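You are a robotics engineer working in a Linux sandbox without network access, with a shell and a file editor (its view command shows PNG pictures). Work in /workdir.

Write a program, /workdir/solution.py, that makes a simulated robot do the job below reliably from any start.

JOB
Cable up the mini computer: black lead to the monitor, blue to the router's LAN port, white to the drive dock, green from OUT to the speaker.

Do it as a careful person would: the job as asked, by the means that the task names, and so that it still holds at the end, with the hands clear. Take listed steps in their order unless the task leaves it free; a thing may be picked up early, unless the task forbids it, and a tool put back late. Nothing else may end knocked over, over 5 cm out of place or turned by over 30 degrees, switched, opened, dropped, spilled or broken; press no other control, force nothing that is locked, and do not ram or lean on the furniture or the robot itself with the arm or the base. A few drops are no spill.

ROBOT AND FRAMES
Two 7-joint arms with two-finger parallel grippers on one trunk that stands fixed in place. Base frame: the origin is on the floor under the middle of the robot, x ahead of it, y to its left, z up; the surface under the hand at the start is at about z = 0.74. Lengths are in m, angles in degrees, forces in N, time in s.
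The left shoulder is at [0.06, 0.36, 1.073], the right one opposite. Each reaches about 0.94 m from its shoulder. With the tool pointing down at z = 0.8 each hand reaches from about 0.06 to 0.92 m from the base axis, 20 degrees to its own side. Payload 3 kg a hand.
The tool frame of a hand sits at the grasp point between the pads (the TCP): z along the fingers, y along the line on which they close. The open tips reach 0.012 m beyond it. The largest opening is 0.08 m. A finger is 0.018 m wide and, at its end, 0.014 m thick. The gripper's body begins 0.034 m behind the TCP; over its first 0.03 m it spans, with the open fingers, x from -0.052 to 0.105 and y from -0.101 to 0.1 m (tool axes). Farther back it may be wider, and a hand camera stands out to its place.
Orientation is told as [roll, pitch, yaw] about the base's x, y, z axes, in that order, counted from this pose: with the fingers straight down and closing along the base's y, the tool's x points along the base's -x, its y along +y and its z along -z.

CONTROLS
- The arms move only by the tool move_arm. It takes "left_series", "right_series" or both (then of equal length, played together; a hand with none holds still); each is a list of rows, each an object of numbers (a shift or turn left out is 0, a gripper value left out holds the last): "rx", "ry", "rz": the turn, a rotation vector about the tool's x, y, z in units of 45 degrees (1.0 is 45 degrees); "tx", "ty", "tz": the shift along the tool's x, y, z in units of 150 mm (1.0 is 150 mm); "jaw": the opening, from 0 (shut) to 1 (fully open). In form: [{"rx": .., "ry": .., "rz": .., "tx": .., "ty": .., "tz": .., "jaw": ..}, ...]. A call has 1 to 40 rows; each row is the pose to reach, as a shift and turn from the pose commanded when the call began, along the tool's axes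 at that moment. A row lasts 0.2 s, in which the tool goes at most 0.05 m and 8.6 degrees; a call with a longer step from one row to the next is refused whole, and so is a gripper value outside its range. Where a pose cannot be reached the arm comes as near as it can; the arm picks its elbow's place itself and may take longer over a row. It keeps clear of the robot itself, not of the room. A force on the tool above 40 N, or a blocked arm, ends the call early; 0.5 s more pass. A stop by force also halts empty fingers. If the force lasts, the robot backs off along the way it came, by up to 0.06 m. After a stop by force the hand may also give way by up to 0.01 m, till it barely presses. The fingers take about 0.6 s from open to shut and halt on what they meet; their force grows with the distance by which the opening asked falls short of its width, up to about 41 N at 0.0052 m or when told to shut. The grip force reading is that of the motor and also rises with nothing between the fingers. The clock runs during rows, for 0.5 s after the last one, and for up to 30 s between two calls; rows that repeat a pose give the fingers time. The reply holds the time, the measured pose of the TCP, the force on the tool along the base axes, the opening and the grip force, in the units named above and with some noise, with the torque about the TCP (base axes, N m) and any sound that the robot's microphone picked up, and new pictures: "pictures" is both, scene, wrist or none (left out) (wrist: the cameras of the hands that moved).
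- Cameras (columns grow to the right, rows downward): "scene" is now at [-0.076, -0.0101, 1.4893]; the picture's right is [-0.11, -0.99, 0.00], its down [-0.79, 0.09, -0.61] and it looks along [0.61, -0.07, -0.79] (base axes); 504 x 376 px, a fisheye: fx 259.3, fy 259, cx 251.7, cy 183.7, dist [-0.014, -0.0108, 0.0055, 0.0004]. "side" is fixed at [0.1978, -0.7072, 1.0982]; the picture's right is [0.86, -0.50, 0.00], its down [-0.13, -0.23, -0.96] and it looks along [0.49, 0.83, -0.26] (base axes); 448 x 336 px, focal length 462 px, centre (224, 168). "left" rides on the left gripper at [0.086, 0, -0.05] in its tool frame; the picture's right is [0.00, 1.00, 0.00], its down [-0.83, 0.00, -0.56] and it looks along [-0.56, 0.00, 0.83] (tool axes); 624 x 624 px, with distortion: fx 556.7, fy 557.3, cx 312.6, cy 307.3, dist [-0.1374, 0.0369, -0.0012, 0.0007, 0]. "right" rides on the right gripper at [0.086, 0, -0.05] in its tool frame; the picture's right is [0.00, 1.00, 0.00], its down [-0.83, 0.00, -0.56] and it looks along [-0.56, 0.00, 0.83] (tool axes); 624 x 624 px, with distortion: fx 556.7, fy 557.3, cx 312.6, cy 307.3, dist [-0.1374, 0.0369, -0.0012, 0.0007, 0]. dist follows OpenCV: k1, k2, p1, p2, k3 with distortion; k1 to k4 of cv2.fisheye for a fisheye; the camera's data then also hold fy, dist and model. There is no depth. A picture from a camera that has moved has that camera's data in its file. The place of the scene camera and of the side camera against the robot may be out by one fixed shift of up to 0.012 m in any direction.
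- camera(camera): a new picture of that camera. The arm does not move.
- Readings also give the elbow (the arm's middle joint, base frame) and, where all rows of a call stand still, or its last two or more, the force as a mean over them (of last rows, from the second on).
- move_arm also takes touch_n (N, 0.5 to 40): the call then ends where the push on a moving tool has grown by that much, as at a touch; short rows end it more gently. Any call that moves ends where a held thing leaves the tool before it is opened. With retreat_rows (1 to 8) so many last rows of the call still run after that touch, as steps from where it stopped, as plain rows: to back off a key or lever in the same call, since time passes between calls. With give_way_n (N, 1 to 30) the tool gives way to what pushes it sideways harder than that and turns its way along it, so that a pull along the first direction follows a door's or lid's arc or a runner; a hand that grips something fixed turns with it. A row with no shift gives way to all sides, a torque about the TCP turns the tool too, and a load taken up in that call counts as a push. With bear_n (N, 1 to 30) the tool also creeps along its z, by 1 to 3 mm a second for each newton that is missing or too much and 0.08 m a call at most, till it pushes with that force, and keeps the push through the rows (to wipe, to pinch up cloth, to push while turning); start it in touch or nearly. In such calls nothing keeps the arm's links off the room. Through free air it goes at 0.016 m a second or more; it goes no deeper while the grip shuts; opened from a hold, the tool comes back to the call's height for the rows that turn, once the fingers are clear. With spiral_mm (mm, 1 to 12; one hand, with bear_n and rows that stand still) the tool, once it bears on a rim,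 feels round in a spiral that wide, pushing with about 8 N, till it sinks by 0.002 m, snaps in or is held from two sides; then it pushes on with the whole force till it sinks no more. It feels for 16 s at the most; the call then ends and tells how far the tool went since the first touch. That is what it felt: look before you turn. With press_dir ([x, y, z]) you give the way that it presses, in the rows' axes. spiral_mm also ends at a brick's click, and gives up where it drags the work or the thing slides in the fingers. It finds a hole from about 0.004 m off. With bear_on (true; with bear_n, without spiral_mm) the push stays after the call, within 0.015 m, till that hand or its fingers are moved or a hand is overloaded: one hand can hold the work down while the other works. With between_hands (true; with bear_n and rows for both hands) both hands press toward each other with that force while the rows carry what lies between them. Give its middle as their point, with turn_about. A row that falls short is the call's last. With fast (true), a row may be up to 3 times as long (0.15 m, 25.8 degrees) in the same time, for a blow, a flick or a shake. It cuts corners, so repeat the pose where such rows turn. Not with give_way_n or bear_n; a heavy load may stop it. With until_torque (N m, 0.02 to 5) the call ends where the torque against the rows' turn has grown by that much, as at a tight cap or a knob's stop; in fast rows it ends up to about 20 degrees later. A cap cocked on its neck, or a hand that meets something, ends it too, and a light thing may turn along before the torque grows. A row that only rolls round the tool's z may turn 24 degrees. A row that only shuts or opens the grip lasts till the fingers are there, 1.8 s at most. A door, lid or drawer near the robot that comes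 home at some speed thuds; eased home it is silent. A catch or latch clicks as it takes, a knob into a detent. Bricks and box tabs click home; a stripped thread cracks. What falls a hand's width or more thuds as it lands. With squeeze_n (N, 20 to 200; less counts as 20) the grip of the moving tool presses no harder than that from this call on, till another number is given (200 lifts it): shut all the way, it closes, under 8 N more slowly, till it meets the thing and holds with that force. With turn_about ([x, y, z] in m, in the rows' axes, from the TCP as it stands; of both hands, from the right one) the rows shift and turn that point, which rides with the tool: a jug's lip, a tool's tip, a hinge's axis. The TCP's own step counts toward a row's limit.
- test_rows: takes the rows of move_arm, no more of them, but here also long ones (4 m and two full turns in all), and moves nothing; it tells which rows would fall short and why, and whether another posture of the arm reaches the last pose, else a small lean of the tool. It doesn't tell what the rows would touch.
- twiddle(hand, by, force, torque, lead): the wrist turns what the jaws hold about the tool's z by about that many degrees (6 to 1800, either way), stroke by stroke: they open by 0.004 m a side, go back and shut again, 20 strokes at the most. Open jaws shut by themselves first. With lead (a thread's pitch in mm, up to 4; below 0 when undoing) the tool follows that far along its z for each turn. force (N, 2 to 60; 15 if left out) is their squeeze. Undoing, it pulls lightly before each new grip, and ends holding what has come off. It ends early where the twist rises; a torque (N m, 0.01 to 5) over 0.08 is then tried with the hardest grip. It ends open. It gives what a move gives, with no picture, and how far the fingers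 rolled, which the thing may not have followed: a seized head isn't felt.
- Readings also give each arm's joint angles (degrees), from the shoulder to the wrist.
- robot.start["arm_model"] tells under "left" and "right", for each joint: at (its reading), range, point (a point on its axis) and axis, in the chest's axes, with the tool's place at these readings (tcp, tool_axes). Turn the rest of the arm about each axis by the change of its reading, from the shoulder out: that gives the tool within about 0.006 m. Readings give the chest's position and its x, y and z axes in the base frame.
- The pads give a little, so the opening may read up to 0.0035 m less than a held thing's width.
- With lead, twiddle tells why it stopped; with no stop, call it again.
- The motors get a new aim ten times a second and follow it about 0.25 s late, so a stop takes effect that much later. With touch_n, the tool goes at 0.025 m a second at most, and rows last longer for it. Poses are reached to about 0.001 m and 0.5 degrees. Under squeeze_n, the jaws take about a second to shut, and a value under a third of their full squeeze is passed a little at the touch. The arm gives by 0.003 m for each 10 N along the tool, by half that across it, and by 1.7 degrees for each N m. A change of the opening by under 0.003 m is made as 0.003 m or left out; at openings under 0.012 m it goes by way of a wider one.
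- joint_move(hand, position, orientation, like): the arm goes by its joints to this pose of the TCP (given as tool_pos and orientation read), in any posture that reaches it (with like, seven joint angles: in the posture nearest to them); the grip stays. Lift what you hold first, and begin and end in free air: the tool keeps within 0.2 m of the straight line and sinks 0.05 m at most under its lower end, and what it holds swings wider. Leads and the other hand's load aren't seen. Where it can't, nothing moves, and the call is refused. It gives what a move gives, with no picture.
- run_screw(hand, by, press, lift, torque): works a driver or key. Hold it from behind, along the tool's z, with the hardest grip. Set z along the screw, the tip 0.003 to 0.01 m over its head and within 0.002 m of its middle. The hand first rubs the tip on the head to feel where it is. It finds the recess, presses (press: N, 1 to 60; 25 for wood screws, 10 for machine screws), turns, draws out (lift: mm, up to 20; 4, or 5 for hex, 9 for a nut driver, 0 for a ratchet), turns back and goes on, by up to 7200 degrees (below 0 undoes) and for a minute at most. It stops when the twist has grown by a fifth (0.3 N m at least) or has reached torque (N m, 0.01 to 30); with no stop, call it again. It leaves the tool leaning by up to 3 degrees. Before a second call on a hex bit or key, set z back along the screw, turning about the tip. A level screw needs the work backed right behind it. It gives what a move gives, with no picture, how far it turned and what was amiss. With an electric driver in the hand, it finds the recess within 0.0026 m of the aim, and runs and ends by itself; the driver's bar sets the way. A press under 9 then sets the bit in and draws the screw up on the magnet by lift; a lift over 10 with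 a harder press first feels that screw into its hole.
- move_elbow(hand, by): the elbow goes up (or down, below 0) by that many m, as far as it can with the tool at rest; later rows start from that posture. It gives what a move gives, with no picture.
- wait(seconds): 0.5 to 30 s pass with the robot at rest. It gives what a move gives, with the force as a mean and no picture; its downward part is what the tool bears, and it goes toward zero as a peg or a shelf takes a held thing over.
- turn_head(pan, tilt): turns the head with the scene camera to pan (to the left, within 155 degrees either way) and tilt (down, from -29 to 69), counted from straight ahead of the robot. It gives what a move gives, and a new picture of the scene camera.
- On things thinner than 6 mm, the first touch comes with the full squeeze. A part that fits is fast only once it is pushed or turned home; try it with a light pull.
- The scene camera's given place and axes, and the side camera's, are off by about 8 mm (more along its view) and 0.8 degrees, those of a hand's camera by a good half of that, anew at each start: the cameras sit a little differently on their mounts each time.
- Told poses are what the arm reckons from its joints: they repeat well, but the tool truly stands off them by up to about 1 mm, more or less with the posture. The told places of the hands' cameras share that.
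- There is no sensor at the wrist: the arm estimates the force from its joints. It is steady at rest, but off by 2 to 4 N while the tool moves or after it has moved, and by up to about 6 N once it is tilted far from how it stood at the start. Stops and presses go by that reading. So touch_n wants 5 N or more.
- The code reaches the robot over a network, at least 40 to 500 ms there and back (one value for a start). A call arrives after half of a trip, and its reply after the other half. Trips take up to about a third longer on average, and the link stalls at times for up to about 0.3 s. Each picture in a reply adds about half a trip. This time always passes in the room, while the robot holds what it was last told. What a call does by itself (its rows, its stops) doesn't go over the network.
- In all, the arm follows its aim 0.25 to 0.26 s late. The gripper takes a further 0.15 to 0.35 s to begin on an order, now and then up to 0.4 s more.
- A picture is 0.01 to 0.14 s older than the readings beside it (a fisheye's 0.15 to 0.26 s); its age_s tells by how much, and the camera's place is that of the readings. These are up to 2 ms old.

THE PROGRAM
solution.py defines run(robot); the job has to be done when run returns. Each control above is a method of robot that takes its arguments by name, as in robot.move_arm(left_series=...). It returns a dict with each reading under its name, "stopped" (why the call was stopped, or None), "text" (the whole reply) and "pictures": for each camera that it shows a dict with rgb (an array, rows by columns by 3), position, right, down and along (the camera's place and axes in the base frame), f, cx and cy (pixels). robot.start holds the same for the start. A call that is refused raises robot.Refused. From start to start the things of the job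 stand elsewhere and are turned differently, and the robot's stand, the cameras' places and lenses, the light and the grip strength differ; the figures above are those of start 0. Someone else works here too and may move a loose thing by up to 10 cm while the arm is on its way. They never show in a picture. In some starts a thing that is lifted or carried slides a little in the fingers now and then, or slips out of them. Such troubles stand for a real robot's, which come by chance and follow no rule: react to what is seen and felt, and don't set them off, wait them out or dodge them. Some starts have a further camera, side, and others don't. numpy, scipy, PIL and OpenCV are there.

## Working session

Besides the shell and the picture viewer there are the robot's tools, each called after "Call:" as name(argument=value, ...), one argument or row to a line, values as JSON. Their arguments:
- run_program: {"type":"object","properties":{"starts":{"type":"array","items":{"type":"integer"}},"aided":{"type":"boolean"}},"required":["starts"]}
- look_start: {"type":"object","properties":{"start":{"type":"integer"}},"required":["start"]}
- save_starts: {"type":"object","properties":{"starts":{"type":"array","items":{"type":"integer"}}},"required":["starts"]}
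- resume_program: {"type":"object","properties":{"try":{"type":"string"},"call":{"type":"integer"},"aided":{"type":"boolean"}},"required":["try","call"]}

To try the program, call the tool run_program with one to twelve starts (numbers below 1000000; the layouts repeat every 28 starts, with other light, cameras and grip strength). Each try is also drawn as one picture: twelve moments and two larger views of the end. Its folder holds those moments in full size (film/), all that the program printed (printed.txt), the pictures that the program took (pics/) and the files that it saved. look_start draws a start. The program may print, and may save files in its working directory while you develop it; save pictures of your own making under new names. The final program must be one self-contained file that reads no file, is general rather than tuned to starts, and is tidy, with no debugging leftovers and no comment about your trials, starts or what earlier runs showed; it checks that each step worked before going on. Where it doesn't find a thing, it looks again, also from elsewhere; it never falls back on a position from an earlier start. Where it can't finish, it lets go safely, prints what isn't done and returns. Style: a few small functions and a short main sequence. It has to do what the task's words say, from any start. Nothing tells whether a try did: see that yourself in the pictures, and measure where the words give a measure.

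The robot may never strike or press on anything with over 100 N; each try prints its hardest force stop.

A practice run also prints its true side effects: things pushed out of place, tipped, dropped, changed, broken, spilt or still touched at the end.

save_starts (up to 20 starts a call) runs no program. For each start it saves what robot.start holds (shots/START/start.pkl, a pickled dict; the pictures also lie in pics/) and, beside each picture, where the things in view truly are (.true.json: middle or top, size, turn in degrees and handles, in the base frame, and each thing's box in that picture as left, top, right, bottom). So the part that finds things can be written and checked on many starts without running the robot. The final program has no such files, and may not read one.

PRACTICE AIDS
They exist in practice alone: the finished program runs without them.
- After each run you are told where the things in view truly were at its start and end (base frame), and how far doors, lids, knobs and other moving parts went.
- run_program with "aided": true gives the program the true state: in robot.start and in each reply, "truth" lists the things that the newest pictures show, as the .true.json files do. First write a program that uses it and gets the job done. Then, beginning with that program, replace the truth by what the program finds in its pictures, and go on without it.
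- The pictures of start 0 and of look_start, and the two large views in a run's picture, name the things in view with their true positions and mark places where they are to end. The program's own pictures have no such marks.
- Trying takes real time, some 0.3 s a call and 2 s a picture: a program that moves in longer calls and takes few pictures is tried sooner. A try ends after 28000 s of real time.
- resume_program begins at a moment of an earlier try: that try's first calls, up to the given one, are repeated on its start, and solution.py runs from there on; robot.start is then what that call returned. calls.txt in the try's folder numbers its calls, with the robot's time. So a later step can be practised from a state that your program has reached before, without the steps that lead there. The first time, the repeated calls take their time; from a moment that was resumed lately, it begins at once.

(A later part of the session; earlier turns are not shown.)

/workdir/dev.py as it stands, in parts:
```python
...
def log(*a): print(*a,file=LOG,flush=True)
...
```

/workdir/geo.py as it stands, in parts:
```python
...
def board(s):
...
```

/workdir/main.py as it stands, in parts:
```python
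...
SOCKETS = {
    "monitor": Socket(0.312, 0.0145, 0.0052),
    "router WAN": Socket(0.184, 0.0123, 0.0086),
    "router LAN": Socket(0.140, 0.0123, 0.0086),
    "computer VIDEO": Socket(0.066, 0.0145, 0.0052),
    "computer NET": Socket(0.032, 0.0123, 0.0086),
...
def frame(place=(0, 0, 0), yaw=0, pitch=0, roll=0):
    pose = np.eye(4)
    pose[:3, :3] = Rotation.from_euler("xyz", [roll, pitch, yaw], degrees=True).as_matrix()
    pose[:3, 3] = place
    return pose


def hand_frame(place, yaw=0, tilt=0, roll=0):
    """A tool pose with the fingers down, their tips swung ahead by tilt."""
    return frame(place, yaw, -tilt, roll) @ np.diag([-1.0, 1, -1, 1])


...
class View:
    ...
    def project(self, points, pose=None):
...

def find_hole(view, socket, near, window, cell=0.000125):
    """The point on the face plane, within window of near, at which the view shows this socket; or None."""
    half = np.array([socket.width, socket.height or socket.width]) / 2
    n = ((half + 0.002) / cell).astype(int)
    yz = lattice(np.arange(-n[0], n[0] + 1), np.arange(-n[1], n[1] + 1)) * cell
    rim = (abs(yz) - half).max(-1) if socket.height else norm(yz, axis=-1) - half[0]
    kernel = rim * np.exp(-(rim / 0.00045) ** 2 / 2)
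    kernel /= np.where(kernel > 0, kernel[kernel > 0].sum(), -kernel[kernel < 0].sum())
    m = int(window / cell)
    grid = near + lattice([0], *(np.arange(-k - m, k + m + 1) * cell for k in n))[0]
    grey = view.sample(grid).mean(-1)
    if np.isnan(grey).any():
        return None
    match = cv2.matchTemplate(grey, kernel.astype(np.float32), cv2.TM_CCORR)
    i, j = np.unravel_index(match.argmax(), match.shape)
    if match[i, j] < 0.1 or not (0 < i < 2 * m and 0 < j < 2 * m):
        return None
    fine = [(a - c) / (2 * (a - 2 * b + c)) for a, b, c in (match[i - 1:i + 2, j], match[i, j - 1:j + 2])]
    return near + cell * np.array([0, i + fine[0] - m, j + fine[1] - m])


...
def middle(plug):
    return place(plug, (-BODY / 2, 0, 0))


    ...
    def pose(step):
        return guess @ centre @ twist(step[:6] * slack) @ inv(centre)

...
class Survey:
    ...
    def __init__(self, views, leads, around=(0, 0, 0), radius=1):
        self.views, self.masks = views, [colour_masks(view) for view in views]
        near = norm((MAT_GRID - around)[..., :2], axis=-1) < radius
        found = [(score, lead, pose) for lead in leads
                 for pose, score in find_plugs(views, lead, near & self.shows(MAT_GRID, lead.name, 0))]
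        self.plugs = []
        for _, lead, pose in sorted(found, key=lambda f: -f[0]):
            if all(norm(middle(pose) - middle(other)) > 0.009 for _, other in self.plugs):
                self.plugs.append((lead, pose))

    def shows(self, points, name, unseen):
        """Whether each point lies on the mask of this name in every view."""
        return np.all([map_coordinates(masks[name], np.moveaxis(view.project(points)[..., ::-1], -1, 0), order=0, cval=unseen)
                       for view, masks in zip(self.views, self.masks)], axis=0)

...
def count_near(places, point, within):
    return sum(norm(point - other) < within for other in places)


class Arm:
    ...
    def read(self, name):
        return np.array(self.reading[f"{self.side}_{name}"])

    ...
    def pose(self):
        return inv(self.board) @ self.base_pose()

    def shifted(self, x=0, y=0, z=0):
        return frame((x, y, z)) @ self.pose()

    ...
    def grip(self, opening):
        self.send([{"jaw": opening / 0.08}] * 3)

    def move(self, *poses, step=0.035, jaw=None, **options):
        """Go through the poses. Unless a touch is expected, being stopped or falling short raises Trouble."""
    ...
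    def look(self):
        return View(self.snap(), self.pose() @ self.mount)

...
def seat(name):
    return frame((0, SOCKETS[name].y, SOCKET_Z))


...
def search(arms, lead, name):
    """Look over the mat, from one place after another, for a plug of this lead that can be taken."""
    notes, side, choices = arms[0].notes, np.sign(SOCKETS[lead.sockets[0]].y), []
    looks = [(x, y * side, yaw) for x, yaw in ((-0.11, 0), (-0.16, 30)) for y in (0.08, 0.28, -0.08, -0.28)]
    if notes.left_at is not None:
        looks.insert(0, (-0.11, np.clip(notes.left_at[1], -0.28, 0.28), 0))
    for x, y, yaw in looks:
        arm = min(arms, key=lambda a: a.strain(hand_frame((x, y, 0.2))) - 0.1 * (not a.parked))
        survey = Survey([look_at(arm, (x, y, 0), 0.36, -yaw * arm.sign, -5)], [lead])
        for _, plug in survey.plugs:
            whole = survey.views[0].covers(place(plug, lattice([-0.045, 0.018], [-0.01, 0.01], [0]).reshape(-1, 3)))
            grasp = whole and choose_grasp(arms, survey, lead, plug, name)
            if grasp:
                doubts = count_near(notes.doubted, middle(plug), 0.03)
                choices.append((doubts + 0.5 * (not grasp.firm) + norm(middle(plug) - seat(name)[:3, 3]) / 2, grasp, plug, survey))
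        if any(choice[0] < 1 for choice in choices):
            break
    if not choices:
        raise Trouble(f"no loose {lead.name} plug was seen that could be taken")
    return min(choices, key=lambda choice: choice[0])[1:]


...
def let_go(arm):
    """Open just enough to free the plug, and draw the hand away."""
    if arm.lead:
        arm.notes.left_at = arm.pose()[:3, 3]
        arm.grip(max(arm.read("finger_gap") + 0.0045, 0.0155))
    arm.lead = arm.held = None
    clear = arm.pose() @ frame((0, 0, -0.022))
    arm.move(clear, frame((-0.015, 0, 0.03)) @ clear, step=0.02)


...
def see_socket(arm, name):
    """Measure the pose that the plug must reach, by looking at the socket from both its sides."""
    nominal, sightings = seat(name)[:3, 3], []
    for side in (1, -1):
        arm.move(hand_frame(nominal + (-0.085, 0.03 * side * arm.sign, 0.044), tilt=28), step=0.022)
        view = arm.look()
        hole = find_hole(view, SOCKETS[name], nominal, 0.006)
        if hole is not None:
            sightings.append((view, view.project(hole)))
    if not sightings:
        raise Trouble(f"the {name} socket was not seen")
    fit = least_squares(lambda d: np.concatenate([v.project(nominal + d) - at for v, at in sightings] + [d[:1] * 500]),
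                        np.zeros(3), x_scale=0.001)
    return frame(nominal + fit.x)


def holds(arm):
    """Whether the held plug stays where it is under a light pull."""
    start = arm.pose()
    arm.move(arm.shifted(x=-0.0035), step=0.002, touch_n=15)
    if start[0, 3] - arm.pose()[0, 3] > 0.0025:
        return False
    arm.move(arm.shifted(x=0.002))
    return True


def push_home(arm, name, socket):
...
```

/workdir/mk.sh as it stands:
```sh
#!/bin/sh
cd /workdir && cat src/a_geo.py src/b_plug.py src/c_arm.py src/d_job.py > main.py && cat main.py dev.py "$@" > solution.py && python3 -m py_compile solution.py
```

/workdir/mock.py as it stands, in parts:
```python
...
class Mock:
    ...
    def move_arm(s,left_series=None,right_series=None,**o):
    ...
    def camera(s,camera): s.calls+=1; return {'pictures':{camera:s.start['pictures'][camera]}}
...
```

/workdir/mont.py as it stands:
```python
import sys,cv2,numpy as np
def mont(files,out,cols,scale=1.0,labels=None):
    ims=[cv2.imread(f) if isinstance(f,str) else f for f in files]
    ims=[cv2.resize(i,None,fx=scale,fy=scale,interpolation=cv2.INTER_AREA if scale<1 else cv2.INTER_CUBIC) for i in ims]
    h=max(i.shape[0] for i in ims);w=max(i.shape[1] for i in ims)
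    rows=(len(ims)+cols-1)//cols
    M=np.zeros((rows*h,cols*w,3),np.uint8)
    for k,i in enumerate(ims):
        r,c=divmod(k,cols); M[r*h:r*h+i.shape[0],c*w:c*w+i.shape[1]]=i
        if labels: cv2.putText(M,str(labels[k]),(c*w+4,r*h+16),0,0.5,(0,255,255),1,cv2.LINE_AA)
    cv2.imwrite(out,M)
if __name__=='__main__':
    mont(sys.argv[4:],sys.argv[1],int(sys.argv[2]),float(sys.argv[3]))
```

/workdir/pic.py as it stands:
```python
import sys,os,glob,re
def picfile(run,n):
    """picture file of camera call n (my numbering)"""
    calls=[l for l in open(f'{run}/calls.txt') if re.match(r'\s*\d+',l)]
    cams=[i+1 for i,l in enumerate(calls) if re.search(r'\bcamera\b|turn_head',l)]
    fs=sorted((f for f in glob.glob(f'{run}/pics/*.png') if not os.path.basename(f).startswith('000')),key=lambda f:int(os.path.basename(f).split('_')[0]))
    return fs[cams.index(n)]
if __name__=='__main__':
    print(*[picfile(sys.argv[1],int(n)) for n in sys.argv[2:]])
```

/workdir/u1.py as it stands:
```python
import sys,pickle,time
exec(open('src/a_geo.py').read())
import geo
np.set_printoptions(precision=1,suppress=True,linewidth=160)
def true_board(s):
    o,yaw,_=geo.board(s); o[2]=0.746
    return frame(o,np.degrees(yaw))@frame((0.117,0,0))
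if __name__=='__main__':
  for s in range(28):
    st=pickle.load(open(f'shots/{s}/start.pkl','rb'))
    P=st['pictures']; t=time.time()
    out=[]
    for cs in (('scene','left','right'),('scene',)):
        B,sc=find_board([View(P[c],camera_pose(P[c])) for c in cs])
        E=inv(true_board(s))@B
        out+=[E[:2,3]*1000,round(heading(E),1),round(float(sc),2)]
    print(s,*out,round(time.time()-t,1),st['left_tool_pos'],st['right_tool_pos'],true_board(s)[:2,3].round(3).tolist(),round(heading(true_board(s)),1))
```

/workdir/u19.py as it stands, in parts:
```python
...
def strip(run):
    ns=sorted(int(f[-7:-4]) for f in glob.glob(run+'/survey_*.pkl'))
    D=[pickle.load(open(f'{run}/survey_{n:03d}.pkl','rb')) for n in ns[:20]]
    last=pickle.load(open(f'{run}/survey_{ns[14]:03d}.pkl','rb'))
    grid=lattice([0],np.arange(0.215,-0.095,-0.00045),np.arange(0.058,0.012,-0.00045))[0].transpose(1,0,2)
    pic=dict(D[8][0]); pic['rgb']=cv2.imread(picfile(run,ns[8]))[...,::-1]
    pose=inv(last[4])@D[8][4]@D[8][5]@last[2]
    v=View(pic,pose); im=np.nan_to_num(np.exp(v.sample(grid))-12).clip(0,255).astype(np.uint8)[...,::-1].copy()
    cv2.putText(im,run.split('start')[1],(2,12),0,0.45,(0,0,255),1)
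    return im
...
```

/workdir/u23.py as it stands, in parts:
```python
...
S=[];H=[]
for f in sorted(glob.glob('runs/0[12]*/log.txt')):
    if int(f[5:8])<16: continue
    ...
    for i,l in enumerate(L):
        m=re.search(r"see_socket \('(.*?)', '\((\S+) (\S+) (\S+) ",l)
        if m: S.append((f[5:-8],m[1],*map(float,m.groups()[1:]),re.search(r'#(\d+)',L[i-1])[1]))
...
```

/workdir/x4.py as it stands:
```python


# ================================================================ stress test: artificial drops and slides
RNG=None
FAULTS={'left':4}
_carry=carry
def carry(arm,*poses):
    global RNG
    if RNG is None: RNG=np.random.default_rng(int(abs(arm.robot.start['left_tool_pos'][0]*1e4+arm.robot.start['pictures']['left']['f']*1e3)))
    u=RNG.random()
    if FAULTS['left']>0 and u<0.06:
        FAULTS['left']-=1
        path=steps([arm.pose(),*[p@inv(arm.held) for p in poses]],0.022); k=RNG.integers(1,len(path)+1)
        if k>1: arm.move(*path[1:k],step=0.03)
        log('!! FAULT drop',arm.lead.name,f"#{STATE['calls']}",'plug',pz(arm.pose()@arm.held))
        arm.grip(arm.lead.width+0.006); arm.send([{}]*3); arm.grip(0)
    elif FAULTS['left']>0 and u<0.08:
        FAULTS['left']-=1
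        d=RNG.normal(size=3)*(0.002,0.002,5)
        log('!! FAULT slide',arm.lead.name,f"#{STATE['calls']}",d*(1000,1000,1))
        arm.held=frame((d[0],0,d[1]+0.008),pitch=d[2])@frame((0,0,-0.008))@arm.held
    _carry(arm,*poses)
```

```bash
cd /workdir && cat > u24.py <<'E'
import re,glob,pickle,sys,numpy as np,cv2
from multiprocessing import Pool
src=open('main.py').read().replace("    return near + cell * np.array([0, i + fine[0] - m, j + fine[1] - m])","    LAST[:]=[match[i,j],i,j,m]\n    return near + cell * np.array([0, i + fine[0] - m, j + fine[1] - m])")
G={'LAST':[]}; exec(src,G)
from pic import picfile
def load(run,n):
    d,cam,*_=pickle.load(open(f'{run}/survey_{n:03d}.pkl','rb'))
    d['rgb']=cv2.imread(picfile(run,n))[...,::-1]
    return G['View'](d,cam)
def one(a):
    run,name,n=a; out=[]
    for k in (n-1,n+1):
        try: v=load(run,k)
        except Exception as e: return None
        nom=G['seat'](name)[:3,3]; h=G['find_hole'](v,G['SOCKETS'][name],nom,0.006)
        out.append([np.nan]*3 if h is None else [*(h-nom)[1:]*1000,G['LAST'][0]])
    return run,name,n,np.array(out)
if __name__=='__main__':
    J=[]
    for f in sorted(glob.glob('runs/0[12]*/log.txt')):
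        if int(f[5:8])<17: continue
        L=open(f).read().split('\n')
        for i,l in enumerate(L):
            m=re.search(r"see_socket \('(.*?)', ",l)
            if m: J.append((f[:-8],m[1],int(re.search(r'#(\d+)',L[i-1])[1])))
    R=[r for r in Pool(4).map(one,J) if r]
    pickle.dump(R,open('holes.pkl','wb'))
    A=np.array([r[3] for r in R]); np.set_printoptions(precision=2,suppress=True)
    d=A[:,0]-A[:,1]
    print(len(R),'missing',np.isnan(A[:,:,0]).sum(0))
    print('dy,dz pct',np.nanpercentile(abs(d[:,:2]),[50,90,97,99],axis=0).T)
    for name in G['SOCKETS']:
        s=np.array([r[3][:,2] for r in R if r[1]==name]).ravel()
        if len(s): print(name,np.nanpercentile(s,[0,2,10,50,100]))
    for r,e in zip(R,d):
        if not(abs(e[0])<0.8 and abs(e[1])<0.45): print(r[0][5:],r[1],r[2],r[3].ravel())
E
OMP_NUM_THREADS=1 python3 u24.py
```

```text
322 missing [1 0]
dy,dz pct [[0.31 0.7  0.97 1.66]
 [0.18 0.48 0.72 0.88]]
monitor [0.79 0.85 0.92 1.04 1.21]
router LAN [1.08 1.09 1.12 1.18 1.37]
computer VIDEO [0.9  0.95 1.   1.11 1.44]
computer NET [1.   1.02 1.06 1.14 1.35]
computer USB [1.02 1.05 1.1  1.18 1.44]
computer OUT [0.83 0.86 0.95 1.11 1.57]
drive dock [0.64 0.74 0.86 0.98 1.12]
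speaker [0.12 0.14 0.57 0.93 1.28]
017_start103 monitor 59 [ 0.31  0.71  0.93 -0.69  0.08  0.95]
017_start103 computer VIDEO 89 [ 0.26  0.39  1.06 -0.59  0.28  0.96]
017_start103 drive dock 183 [-0.74  0.07  1.01  1.06 -0.16  1.05]
017_start103 computer USB 213 [ 0.18  0.73  1.18  0.72 -0.04  1.25]
017_start209 monitor 46 [ 0.82  0.32  1.16 -0.12  0.33  1.14]
017_start209 router LAN 122 [ 0.79 -0.22  1.37  0.87  0.57  1.27]
017_start414 computer VIDEO 91 [-0.05  0.26  1.26 -0.07 -0.23  1.29]
017_start525 speaker 232 [-0.28  0.42  1.08  0.48 -0.06  0.92]
017_start610 monitor 47 [ 0.33  0.36  1.07 -1.43  0.    1.12]
017_start610 computer OUT 278 [ 0.16 -0.12  1.16  0.22 -0.69  1.2 ]
018_start1000 monitor 118 [ 0.27  0.46  1.09 -0.45 -0.12  0.99]
018_start1000 computer USB 334 [-0.75  0.84  1.19  0.1   0.58  1.15]
018_start1000 computer OUT 410 [-0.97  0.65  1.26  0.15  0.56  0.97]
018_start1001 monitor 50 [ 0.4   0.67  0.81 -0.51  0.44  1.04]
018_start1001 computer NET 216 [ 0.33  0.18  1.13 -0.48  0.09  1.28]
018_start1011 computer USB 277 [ 0.4   0.24  1.08 -0.12  0.74  1.16]
018_start1014 computer OUT 574 [-0.16  0.83  0.98 -0.    0.1   1.22]
020_start2003 drive dock 170 [ 0.37  0.33  0.95  0.22 -0.15  1.04]
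020_start2010 drive dock 184 [-0.08  0.28  0.99  0.57 -0.24  0.99]
020_start2010 computer USB 214 [ 0.05  0.04  1.2   0.55 -0.58  1.17]
020_start2017 computer VIDEO 79 [ 0.35  0.61  1.11 -0.01  0.07  1.13]
020_start2024 monitor 47 [ 0.64  0.46  1.03 -0.35  0.38  1.05]
020_start2024 speaker 244 [ 0.34  0.4   0.86 -0.5   0.4   0.92]
020_start2031 speaker 247 [-0.6   1.75  0.13 -0.04  0.23  0.93]
020_start2038 router LAN 108 [ 0.65  0.3   1.15  0.09 -0.32  1.13]
021_start1014 monitor 50 [ 0.67  0.92  1.05 -0.57  0.41  1.1 ]
021_start1014 computer VIDEO 80 [ 0.01  0.11  1.18 -0.37 -0.91  1.2 ]
021_start1014 computer OUT 397 [ 0.21  0.36  1.   -0.36 -0.13  1.15]
021_start1017 speaker 318 [ 4.56 -5.21  0.12  0.7   0.11  1.03]
021_start1018 monitor 102 [0.19 0.55 1.04 0.11 0.07 1.13]
021_start1019 computer USB 256 [-0.37  1.13  1.1   0.57  0.97  1.18]
021_start1020 computer VIDEO 102 [ 0.19 -0.15  1.05 -0.33 -0.68  1.  ]
021_start1020 router LAN 155 [-0.36  0.21  1.12 -0.33 -0.45  1.13]
021_start1020 drive dock 220 [ 0.31  0.69  0.93  0.22 -0.06  1.02]
021_start1020 computer USB 250 [-0.06  0.34  1.19 -0.35 -0.54  1.21]
021_start1022 monitor 106 [-0.55 -1.76  0.97  0.19 -1.23  1.13]
021_start1022 computer NET 287 [ 0.42 -1.12  1.11  1.26 -0.97  1.13]
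021_start1022 drive dock 318 [ 0.37  0.06  0.64  0.97 -0.62  0.82]
021_start1022 speaker 379 [ 0.8  -0.35  0.82  1.73 -0.08  0.89]
022_start1000 monitor 102 [-0.49  1.04  1.04 -0.46  0.17  1.05]
022_start1000 computer VIDEO 158 [ 0.42  0.34  1.15  0.29 -0.2   1.1 ]
022_start1000 speaker 330 [-0.34 -0.12  1.1   0.06  0.36  1.08]
022_start3009 computer VIDEO 78 [-0.22  0.45  1.11 -0.16 -0.05  0.99]
022_start3009 router LAN 180 [ 0.37  0.26  1.22 -0.58  0.35  1.15]
022_start3014 computer NET 228 [-0.68  0.24  1.14  0.4   0.28  1.21]
022_start3016 computer VIDEO 82 [-0.28  0.77  1.08 -0.37  0.22  1.08]
022_start3016 computer NET 146 [ 0.45  0.3   1.18 -0.63  0.4   1.11]
022_start3016 speaker 305 [ nan  nan  nan 0.61 0.14 0.95]
022_start3024 computer USB 270 [-0.05  0.18  1.14 -0.5  -0.53  1.15]
022_start3027 drive dock 219 [ 0.44  0.51  0.99  0.23 -0.17  1.01]
022_start3027 speaker 305 [-1.48 -0.24  0.15  0.52  0.49  0.74]
```

```bash
cd /workdir && cat > solution.py <<'E'
def run(robot):
    for c in ("right","scene","side"):
        try: robot.camera(camera=c)
        except Exception as e: print(c,e)
    r=robot.move_arm(right_series=[{"jaw":0.03/0.08}]*6,pictures="both"); print(r["text"])
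E
```

```text
(no output)
```

Call:
resume_program(
  try="022_start3027",
  call=349,
)

```text
start 3027: the program ran to its end; ended at 716 s after 4 calls; force stops 0; side effects: none; picture: runs/023_start3027/film.png
truly, at the start (base frame, m): black lead middle [0.731, 0.407, 0.749]; black plug middle [0.752, 0.263, 0.752], turned 180.0 degrees; black plug middle [0.71, 0.263, 0.752], turned 180.0 degrees; blue lead middle [0.655, 0.407, 0.749]; blue plug middle [0.676, 0.261, 0.753], turned 180.0 degrees; blue plug middle [0.634, 0.261, 0.753], turned 180.0 degrees; white lead middle [0.654, -0.043, 0.748]; white plug middle [0.676, 0.102, 0.751], turned 0.0 degrees; white plug middle [0.634, 0.102, 0.751], turned 0.0 degrees; green lead middle [0.73, -0.043, 0.748]; green plug middle [0.752, 0.104, 0.751], turned 0.0 degrees; green plug middle [0.71, 0.104, 0.751], turned 0.0 degrees; speaker middle [0.861, -0.113, 0.821], turned -90.0 degrees; door lever middle [0.389, 0.722, 1.021], turned to -0.0 degrees (shut 0.0, open 40.0); router middle [0.861, 0.344, 0.816], turned -90.0 degrees; small monitor middle [0.861, 0.494, 0.837], turned -90.0 degrees
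truly, at the end (base frame, m): black lead middle [0.691, 0.371, 0.761]; black plug middle [0.801, 0.248, 0.78], turned -92.0 degrees; black plug middle [0.801, 0.493, 0.78], turned -89.0 degrees; blue lead middle [0.662, 0.287, 0.758]; blue plug middle [0.802, 0.322, 0.78], turned -90.0 degrees; blue plug middle [0.803, 0.215, 0.78], turned -93.0 degrees; white lead middle [0.664, 0.082, 0.759]; white plug middle [0.8, 0.016, 0.78], turned -89.0 degrees; white plug middle [0.801, 0.179, 0.78], turned -88.0 degrees; green lead middle [0.675, -0.001, 0.756]; green plug middle [0.761, 0.107, 0.751], turned -7.0 degrees; green plug middle [0.652, -0.095, 0.753], turned -151.0 degrees; speaker middle [0.862, -0.113, 0.821], turned -90.0 degrees; drive dock middle [0.861, 0.017, 0.807], turned -90.0 degrees; teal job board middle [0.773, 0.182, 0.766], turned -90.0 degrees; mini computer middle [0.862, 0.182, 0.777], turned -90.0 degrees
truly, parts that move: door lever turns from 0 (shut) to 40 (open) degrees: -0 at the start, -0 to -0 on the way, -0 at the end
t: 715.7
left_tool_pos: [0.4803, 0.3398, 1.1002]
left_orientation: [0.2, 0.0, -0.1]
left_contact_force: [0.1, -0.9, 2.7]
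left_mean force: [0.05, -0.8, 2.68]
left_torque: [0.23, 0.14, 0.01]
left_finger_gap: 0.0302
left_gripper_force: 0.1
left_joint angles: [0.6, -23.4, 2.0, 138.6, 0.7, 64.8, 2.0]
left_elbow: [0.01, 0.3579, 1.3961]
right_tool_pos: [0.6603, -0.1137, 0.9457]
right_orientation: [-0.4, -15.0, -3.1]
right_contact_force: [-0.6, -0.2, -1.9]
right_mean force: [-0.71, -0.23, -2.01]
right_torque: [-0.07, -0.12, 0.13]
right_finger_gap: 0.0305
right_gripper_force: 0.0
right_joint angles: [23.8, 20.3, -0.7, 114.7, -12.5, 32.3, 36.0]
right_elbow: [0.232, -0.2858, 1.3409]
right joints allow a turn about the tool's z of: [130.0, -270.0]
chest position: [-0.0001, 0.0, 1.0731]
chest axes: [[1.0, 0.0, 0.0], [0.0, 1.0, 0.0], [0.0, 0.0, 1.0]]
head pan, tilt: [-2.7, 49.6]
heard: thud
```

```bash
cd /workdir && ls runs/023_start3027/pics; python3 mont.py v/a.png 3 0.8 $(ls runs/023_start3027/pics/*.png | tail -5)
```

```text
400_right.json
400_right.png
401_scene.json
401_scene.png
402_side.json
402_side.png
403_right.json
403_right.png
403_scene.json
403_scene.png
```

View /workdir/v/a.png

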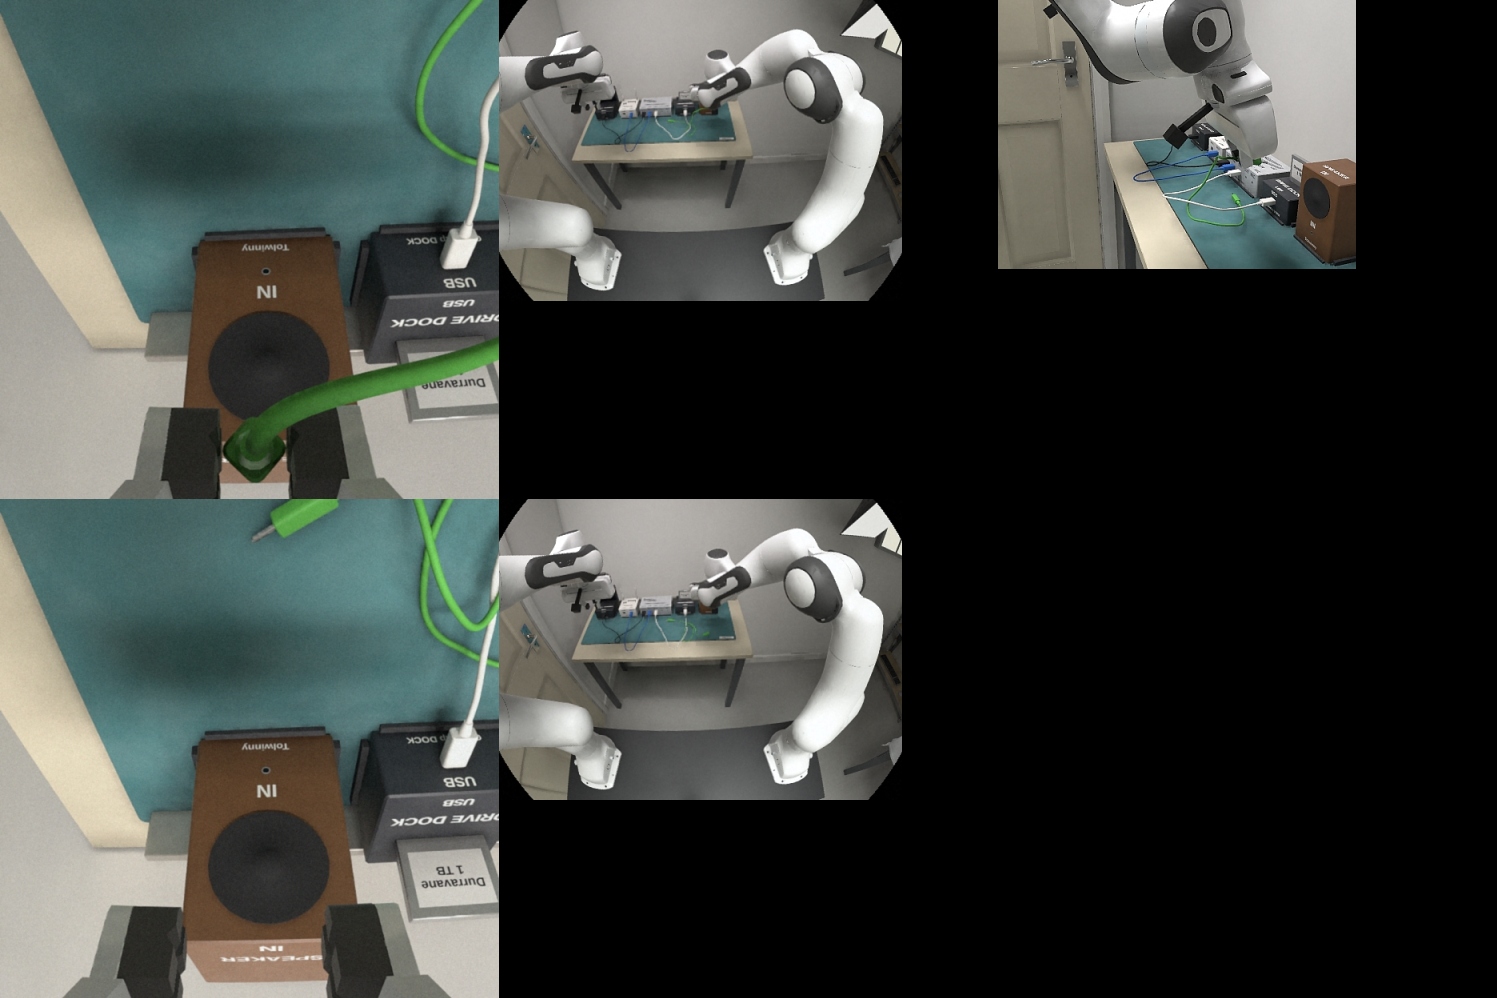

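```bash
cd /workdir && python3 - <<'E'
def sub(p,old,new):
    s=open(p).read(); assert s.count(old)==1,(p,old); open(p,'w').write(s.replace(old,new))
A,D='src/a_geo.py','src/d_job.py'
sub(A,"def find_hole(view, socket, near, window, cell=0.000125):","def find_hole(view, socket, near, window, contrast=0.1, cell=0.000125):")
sub(A,"if match[i, j] < 0.1 or","if match[i, j] < contrast or")
sub(D,'''    """Measure the pose that the plug must reach, by looking at the socket from both its sides."""
    nominal, sightings = seat(name)[:3, 3], []
    for side in (1, -1):
        arm.move(hand_frame(nominal + (-0.085, 0.03 * side * arm.sign, 0.044), tilt=28), step=0.022)
        view = arm.look()
        hole = find_hole(view, SOCKETS[name], nominal, 0.006)
        if hole is not None:
            sightings.append((view, view.project(hole)))
''','''    """Measure the pose that the plug must reach, from two places where the cord does not hide the socket."""
    nominal, sightings = seat(name)[:3, 3], []
    for y, z in ((0.03, 0.044), (-0.03, 0.044), (0.02, 0.07), (-0.045, 0.06), (0.045, 0.04)):
        arm.move(hand_frame(nominal + (-0.085, y * arm.sign, z), tilt=28), step=0.022)
        view = arm.look()
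        hole = find_hole(view, SOCKETS[name], nominal, 0.006, contrast=0.4)
        if hole is not None:
            sightings.append((view, view.project(hole)))
        if len(sightings) == 2:
            break
''')
sub(D,'''    start = arm.pose()
    arm.move(arm.shifted(x=-0.0035), step=0.002, touch_n=15)
    if start[0, 3] - arm.pose()[0, 3] > 0.0025:
        return False
''','''    start = arm.pose()
    for pull in (0.0035, *[0.0015] * 8):
        arm.move(arm.shifted(x=-pull), step=0.002, touch_n=15)
        if start[0, 3] - arm.pose()[0, 3] > 0.003:
            return False
        if arm.read("contact_force") @ arm.board[:3, 0] > 2.5:
            break
''')
sub(D,'''    """Open just enough to free the plug, and draw the hand away."""
    if arm.lead:
        arm.notes.left_at = arm.pose()[:3, 3]
        arm.grip(max(arm.read("finger_gap") + 0.0045, 0.0155))
    arm.lead = arm.held = None
    clear = arm.pose() @ frame((0, 0, -0.022))
    arm.move(clear, frame((-0.015, 0, 0.03)) @ clear, step=0.02)
''','''    """Free the plug and draw the hand away. In a socket it has close neighbours; on the mat it may roll and wedge."""
    if arm.lead:
        arm.notes.left_at = arm.pose()[:3, 3]
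        arm.grip(max(arm.read("finger_gap"), 0.011) + (0.0045 if arm.pose()[2, 3] > 0.03 else 0.009))
    arm.lead = arm.held = None
    arm.move(arm.pose() @ frame((0, 0, -0.022)), step=0.02)
    arm.move(arm.shifted(-0.015, 0, 0.03), step=0.02, jaw=min(arm.read("finger_gap") + 0.015, 0.08))
''')
E
./mk.sh; cat > u25.py <<'E'
import re,glob,pickle,sys,numpy as np,cv2
from multiprocessing import Pool
G={}; exec(open('main.py').read(),G)
from pic import picfile
def load(run,n):
    d,cam,*_=pickle.load(open(f'{run}/survey_{n:03d}.pkl','rb'))
    d['rgb']=cv2.imread(picfile(run,n))[...,::-1]
    return G['View'](d,cam)
def one(a):
    run,n,name=a; v=load(run,n)
    if v.pose[2,3]<0.25: return []
    lead=[l for l in G['LEADS'] if l.name==name][0]
    S=G['Survey']([v],[])
    return [(run,n,name,(G['middle'](p)*1000).round(),G['angles'](p).round(),round(s,2)) for p,s in G['find_plugs']([v],lead,S.shows(G['MAT_GRID'],name,0))]
if __name__=='__main__':
    J=[]
    for f in sorted(glob.glob('runs/022*/log.txt')):
        for l in open(f):
            m=re.match(r"  survey #(\d+) (\w+)\(",l)
            if m: J.append((f[:-8],int(m[1]),m[2]))
    R=sum(Pool(4).map(one,J),[])
    for name in ('black','blue','white','green'):
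        s=[r[5] for r in R if r[2]==name]; print(name,len(s),np.histogram(s,np.arange(0.55,1.01,0.05))[0])
    for r in R:
        if r[5]<0.8: print(r[0][9:],*r[1:])
E
OMP_NUM_THREADS=1 python3 u25.py
```

```text
black 54 [ 2  0  1  1  1  5  4 11 29]
blue 40 [ 0  0  1  6  1  1  0  1 30]
white 26 [ 0  0  1  0  0  0  0  0 25]
green 58 [ 8  5  0  0  1  1  2  0 41]
start1000 54 black [-115.   84.    6.] [  0.  -0. -93.] 0.68
start1000 204 blue [ 11. 148.   8.] [-90.   0. 177.] 0.75
start1000 224 blue [ 11. 147.   7.] [  0.   0. 180.] 0.71
start1000 346 green [-106. -235.    6.] [  0.   0. -30.] 0.62
start1000 368 green [   9. -313.    6.] [ -0.   0. 179.] 0.64
start1018 298 white [   9. -173.    6.] [0. 0. 4.] 0.68
start1018 359 green [-105. -235.    6.] [  0.   0. -30.] 0.61
start1018 367 green [-106. -235.    6.] [  0.   0. -30.] 0.6
start1018 381 green [  10. -312.    6.] [  -0.    0. -178.] 0.6
start1018 381 green [-101. -234.    6.] [  0.   0. -30.] 0.6
start1020 173 blue [ 12. 145.   7.] [  0.   0. 179.] 0.71
start1020 300 green [-105. -236.    6.] [  0.   0. -30.] 0.63
start1020 309 green [  10. -315.    6.] [   0.    0. -179.] 0.59
start1020 309 green [-105. -235.    6.] [  0.   0. -31.] 0.62
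start1020 323 green [  10. -312.    6.] [  -0.   -0. -179.] 0.59
start3009 95 black [-24.  69.   6.] [  0.   0. -34.] 0.76
start3009 124 black [-100.   60.    6.] [  0.   0. -45.] 0.72
start3009 196 blue [  8. 147.   8.] [-90.   0. 178.] 0.74
start3009 345 green [-109. -235.    6.] [  0.   0. -29.] 0.58
start3014 143 blue [ 12. 146.   8.] [-90.   0. 177.] 0.78
start3014 214 blue [ 11. 151.   7.] [  0.   0. 176.] 0.67
start3024 35 black [-241.  -80.   10.] [-90.  -0. 105.] 0.59
start3024 134 black [-239.  -81.   10.] [-90.   0. 105.] 0.56
start3024 194 blue [ 11. 146.   8.] [-90.   0. 177.] 0.75
start3024 316 green [-102. -239.    6.] [  0.   0. -32.] 0.56
start3024 338 green [-106. -236.    6.] [  0.   0. -26.] 0.57
start3027 173 blue [ 11. 146.   7.] [  0.   0. 179.] 0.71
```

```bash
cd /workdir && python3 - <<'E'
def sub(p,old,new):
    s=open(p).read(); assert s.count(old)==1,(p,old); open(p,'w').write(s.replace(old,new))
B,D='src/b_plug.py','src/d_job.py'
sub(B,'''        self.plugs = []
        for _, lead, pose in sorted(found, key=lambda f: -f[0]):
            if all(norm(middle(pose) - middle(other)) > 0.009 for _, other in self.plugs):
                self.plugs.append((lead, pose))
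''','''        self.plugs, self.faint = [], []       # faint: where a plug fits so poorly that it may be a bend in a cord
        for score, lead, pose in sorted(found, key=lambda f: -f[0]):
            if all(norm(middle(pose) - middle(other)) > 0.009 for _, other in self.plugs):
                self.plugs.append((lead, pose))
                if score < 0.67:
                    self.faint.append(middle(pose))
''')
sub(D,"count_near(notes.doubted, middle(plug), 0.03)\n","count_near(notes.doubted + survey.faint, middle(plug), 0.03)\n")
E
./mk.sh x4.py; grep -n "Survey\|find_hole\|contact_force" mock.py | head; OMP_NUM_THREADS=1 timeout 500 python3 mock.py main.py '[0,10,3]' '[0]' 2>&1 | tail -12; python3 -c "print([(s,s%28) for s in (3027,3101,3106,3111,3116,3121,3126,3131)])"
```

```text
68:class Survey:
80:def find_hole(v,s,n,w): return n
AttributeError: 'Survey' object has no attribute 'faint'
"""

The above exception was the direct cause of the following exception:

Traceback (most recent call last):
  File "/workdir/mock.py", line 131, in <module>
    for l in Pool(2).imap(one,[(s,k,wild) for s in sts for k in seeds]): print(l,flush=True)
             ~~~~~~~~~~~~^^^^^^^^^^^^^^^^^^^^^^^^^^^^^^^^^^^^^^^^^^^^^^
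AttributeError: 'Survey' object has no attribute 'faint'
[(3027, 3), (3101, 21), (3106, 26), (3111, 3), (3116, 8), (3121, 13), (3126, 18), (3131, 23)]
```

```bash
cd /workdir && sed -n 60,100p mock.py
```

```text
        for _ in range(60):
            q=s.q[hand]; _,J,P=jac(M,q); n=np.linalg.svd(J)[2][-1]*3
            b=max((ik(M,q+k*n,G) for k in (1,-1)),key=lambda x:jac(M,x)[2][3,2])
            if jac(M,b)[2][3,2]<=P[3,2]+1e-5: break
            s.q[hand]=b; s.note(hand)
        return s.reply()
    def camera(s,camera): s.calls+=1; return {'pictures':{camera:s.start['pictures'][camera]}}
W={}
class Survey:
    def __init__(s,views,leads,*a): s.views=views; s.plugs=[t for t in W['plugs'] if t[0] in leads and views[0].covers(middle(t[1])[None])]
    _i=__init__
    def __init__(s,views,leads,*a):
        s._i(views,leads)
        if a: s.plugs=sorted(s.plugs,key=lambda t:norm(middle(t[1])-a[0]))[:1]
    def clutter(s,p): return 0
View.covers=lambda s,p:bool((abs(s.project(p)-312)<312).all())
def locate_board(r): return W['B']
def find_board(v): return W['B'],1
def adjust_camera(sh,m,b): return m,b,40
def fit_plug(v,p,g,*a,**k): return g,1
def find_hole(v,s,n,w): return n
_init=Arm.__init__
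def init(s,*a): _init(s,*a); W['arms'][s.side]=s
Arm.__init__=init
def lie(lead,x,y,yaw): return (lead,frame((x,y,lead.height/2),yaw)@frame((BODY/2,0,0)))
_take,_let=take,let_go
def take(arm,lead,plug,g):
    _take(arm,lead,plug,g); W['plugs']=[t for t in W['plugs'] if t[1] is not plug]
def let_go(arm):
    rng=W['rng']
    if arm.lead:
        p=arm.pose()@arm.held; l=arm.lead
        if p[0,3]<-0.01: W['plugs'].append(lie(l,*middle(p)[:2],heading(p)))
        else:
            for i,(k,q) in enumerate(W['plugs']):
                if k is l and not W['wild']:
                    m=middle(q); W['plugs'][i]=lie(l,min(m[0]+rng.uniform(-.04,.01),-.058),m[1]+rng.uniform(-.01,.01),heading(q)*rng.uniform(.55,1))
    _let(arm)
def push_home(arm,name,socket):
    arm.move(socket@inv(arm.held),step=0.01); arm.notes.used[name]=arm; arm.notes.home[name]=None; return True
def wrap(name):
```

```bash
cd /workdir && sed -i 's/^class Survey:/class Survey:\n    faint=[]/; s/^def find_hole(v,s,n,w): return n/def find_hole(v,s,n,w,**k): return n/' mock.py && OMP_NUM_THREADS=1 timeout 500 python3 mock.py main.py '[0,10,3]' '[0]' 2>&1 | tail -12
```

```text
 0/0 margin   48 (calibrate ) R -0.40 j5  -71 (l calibrate ) j6 -17 swingroom 114 calls 291 elb 0 
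10/0 margin   31 (calibrate ) R -0.38 j5  -76 (l calibrate ) j6 -16 swingroom 114 calls 321 elb 0 
 3/0 margin  119 (see_socket monitor) R -0.40 j5  -35 (l calibrate ) j6 -7 swingroom 91 calls 318 elb 0 
```

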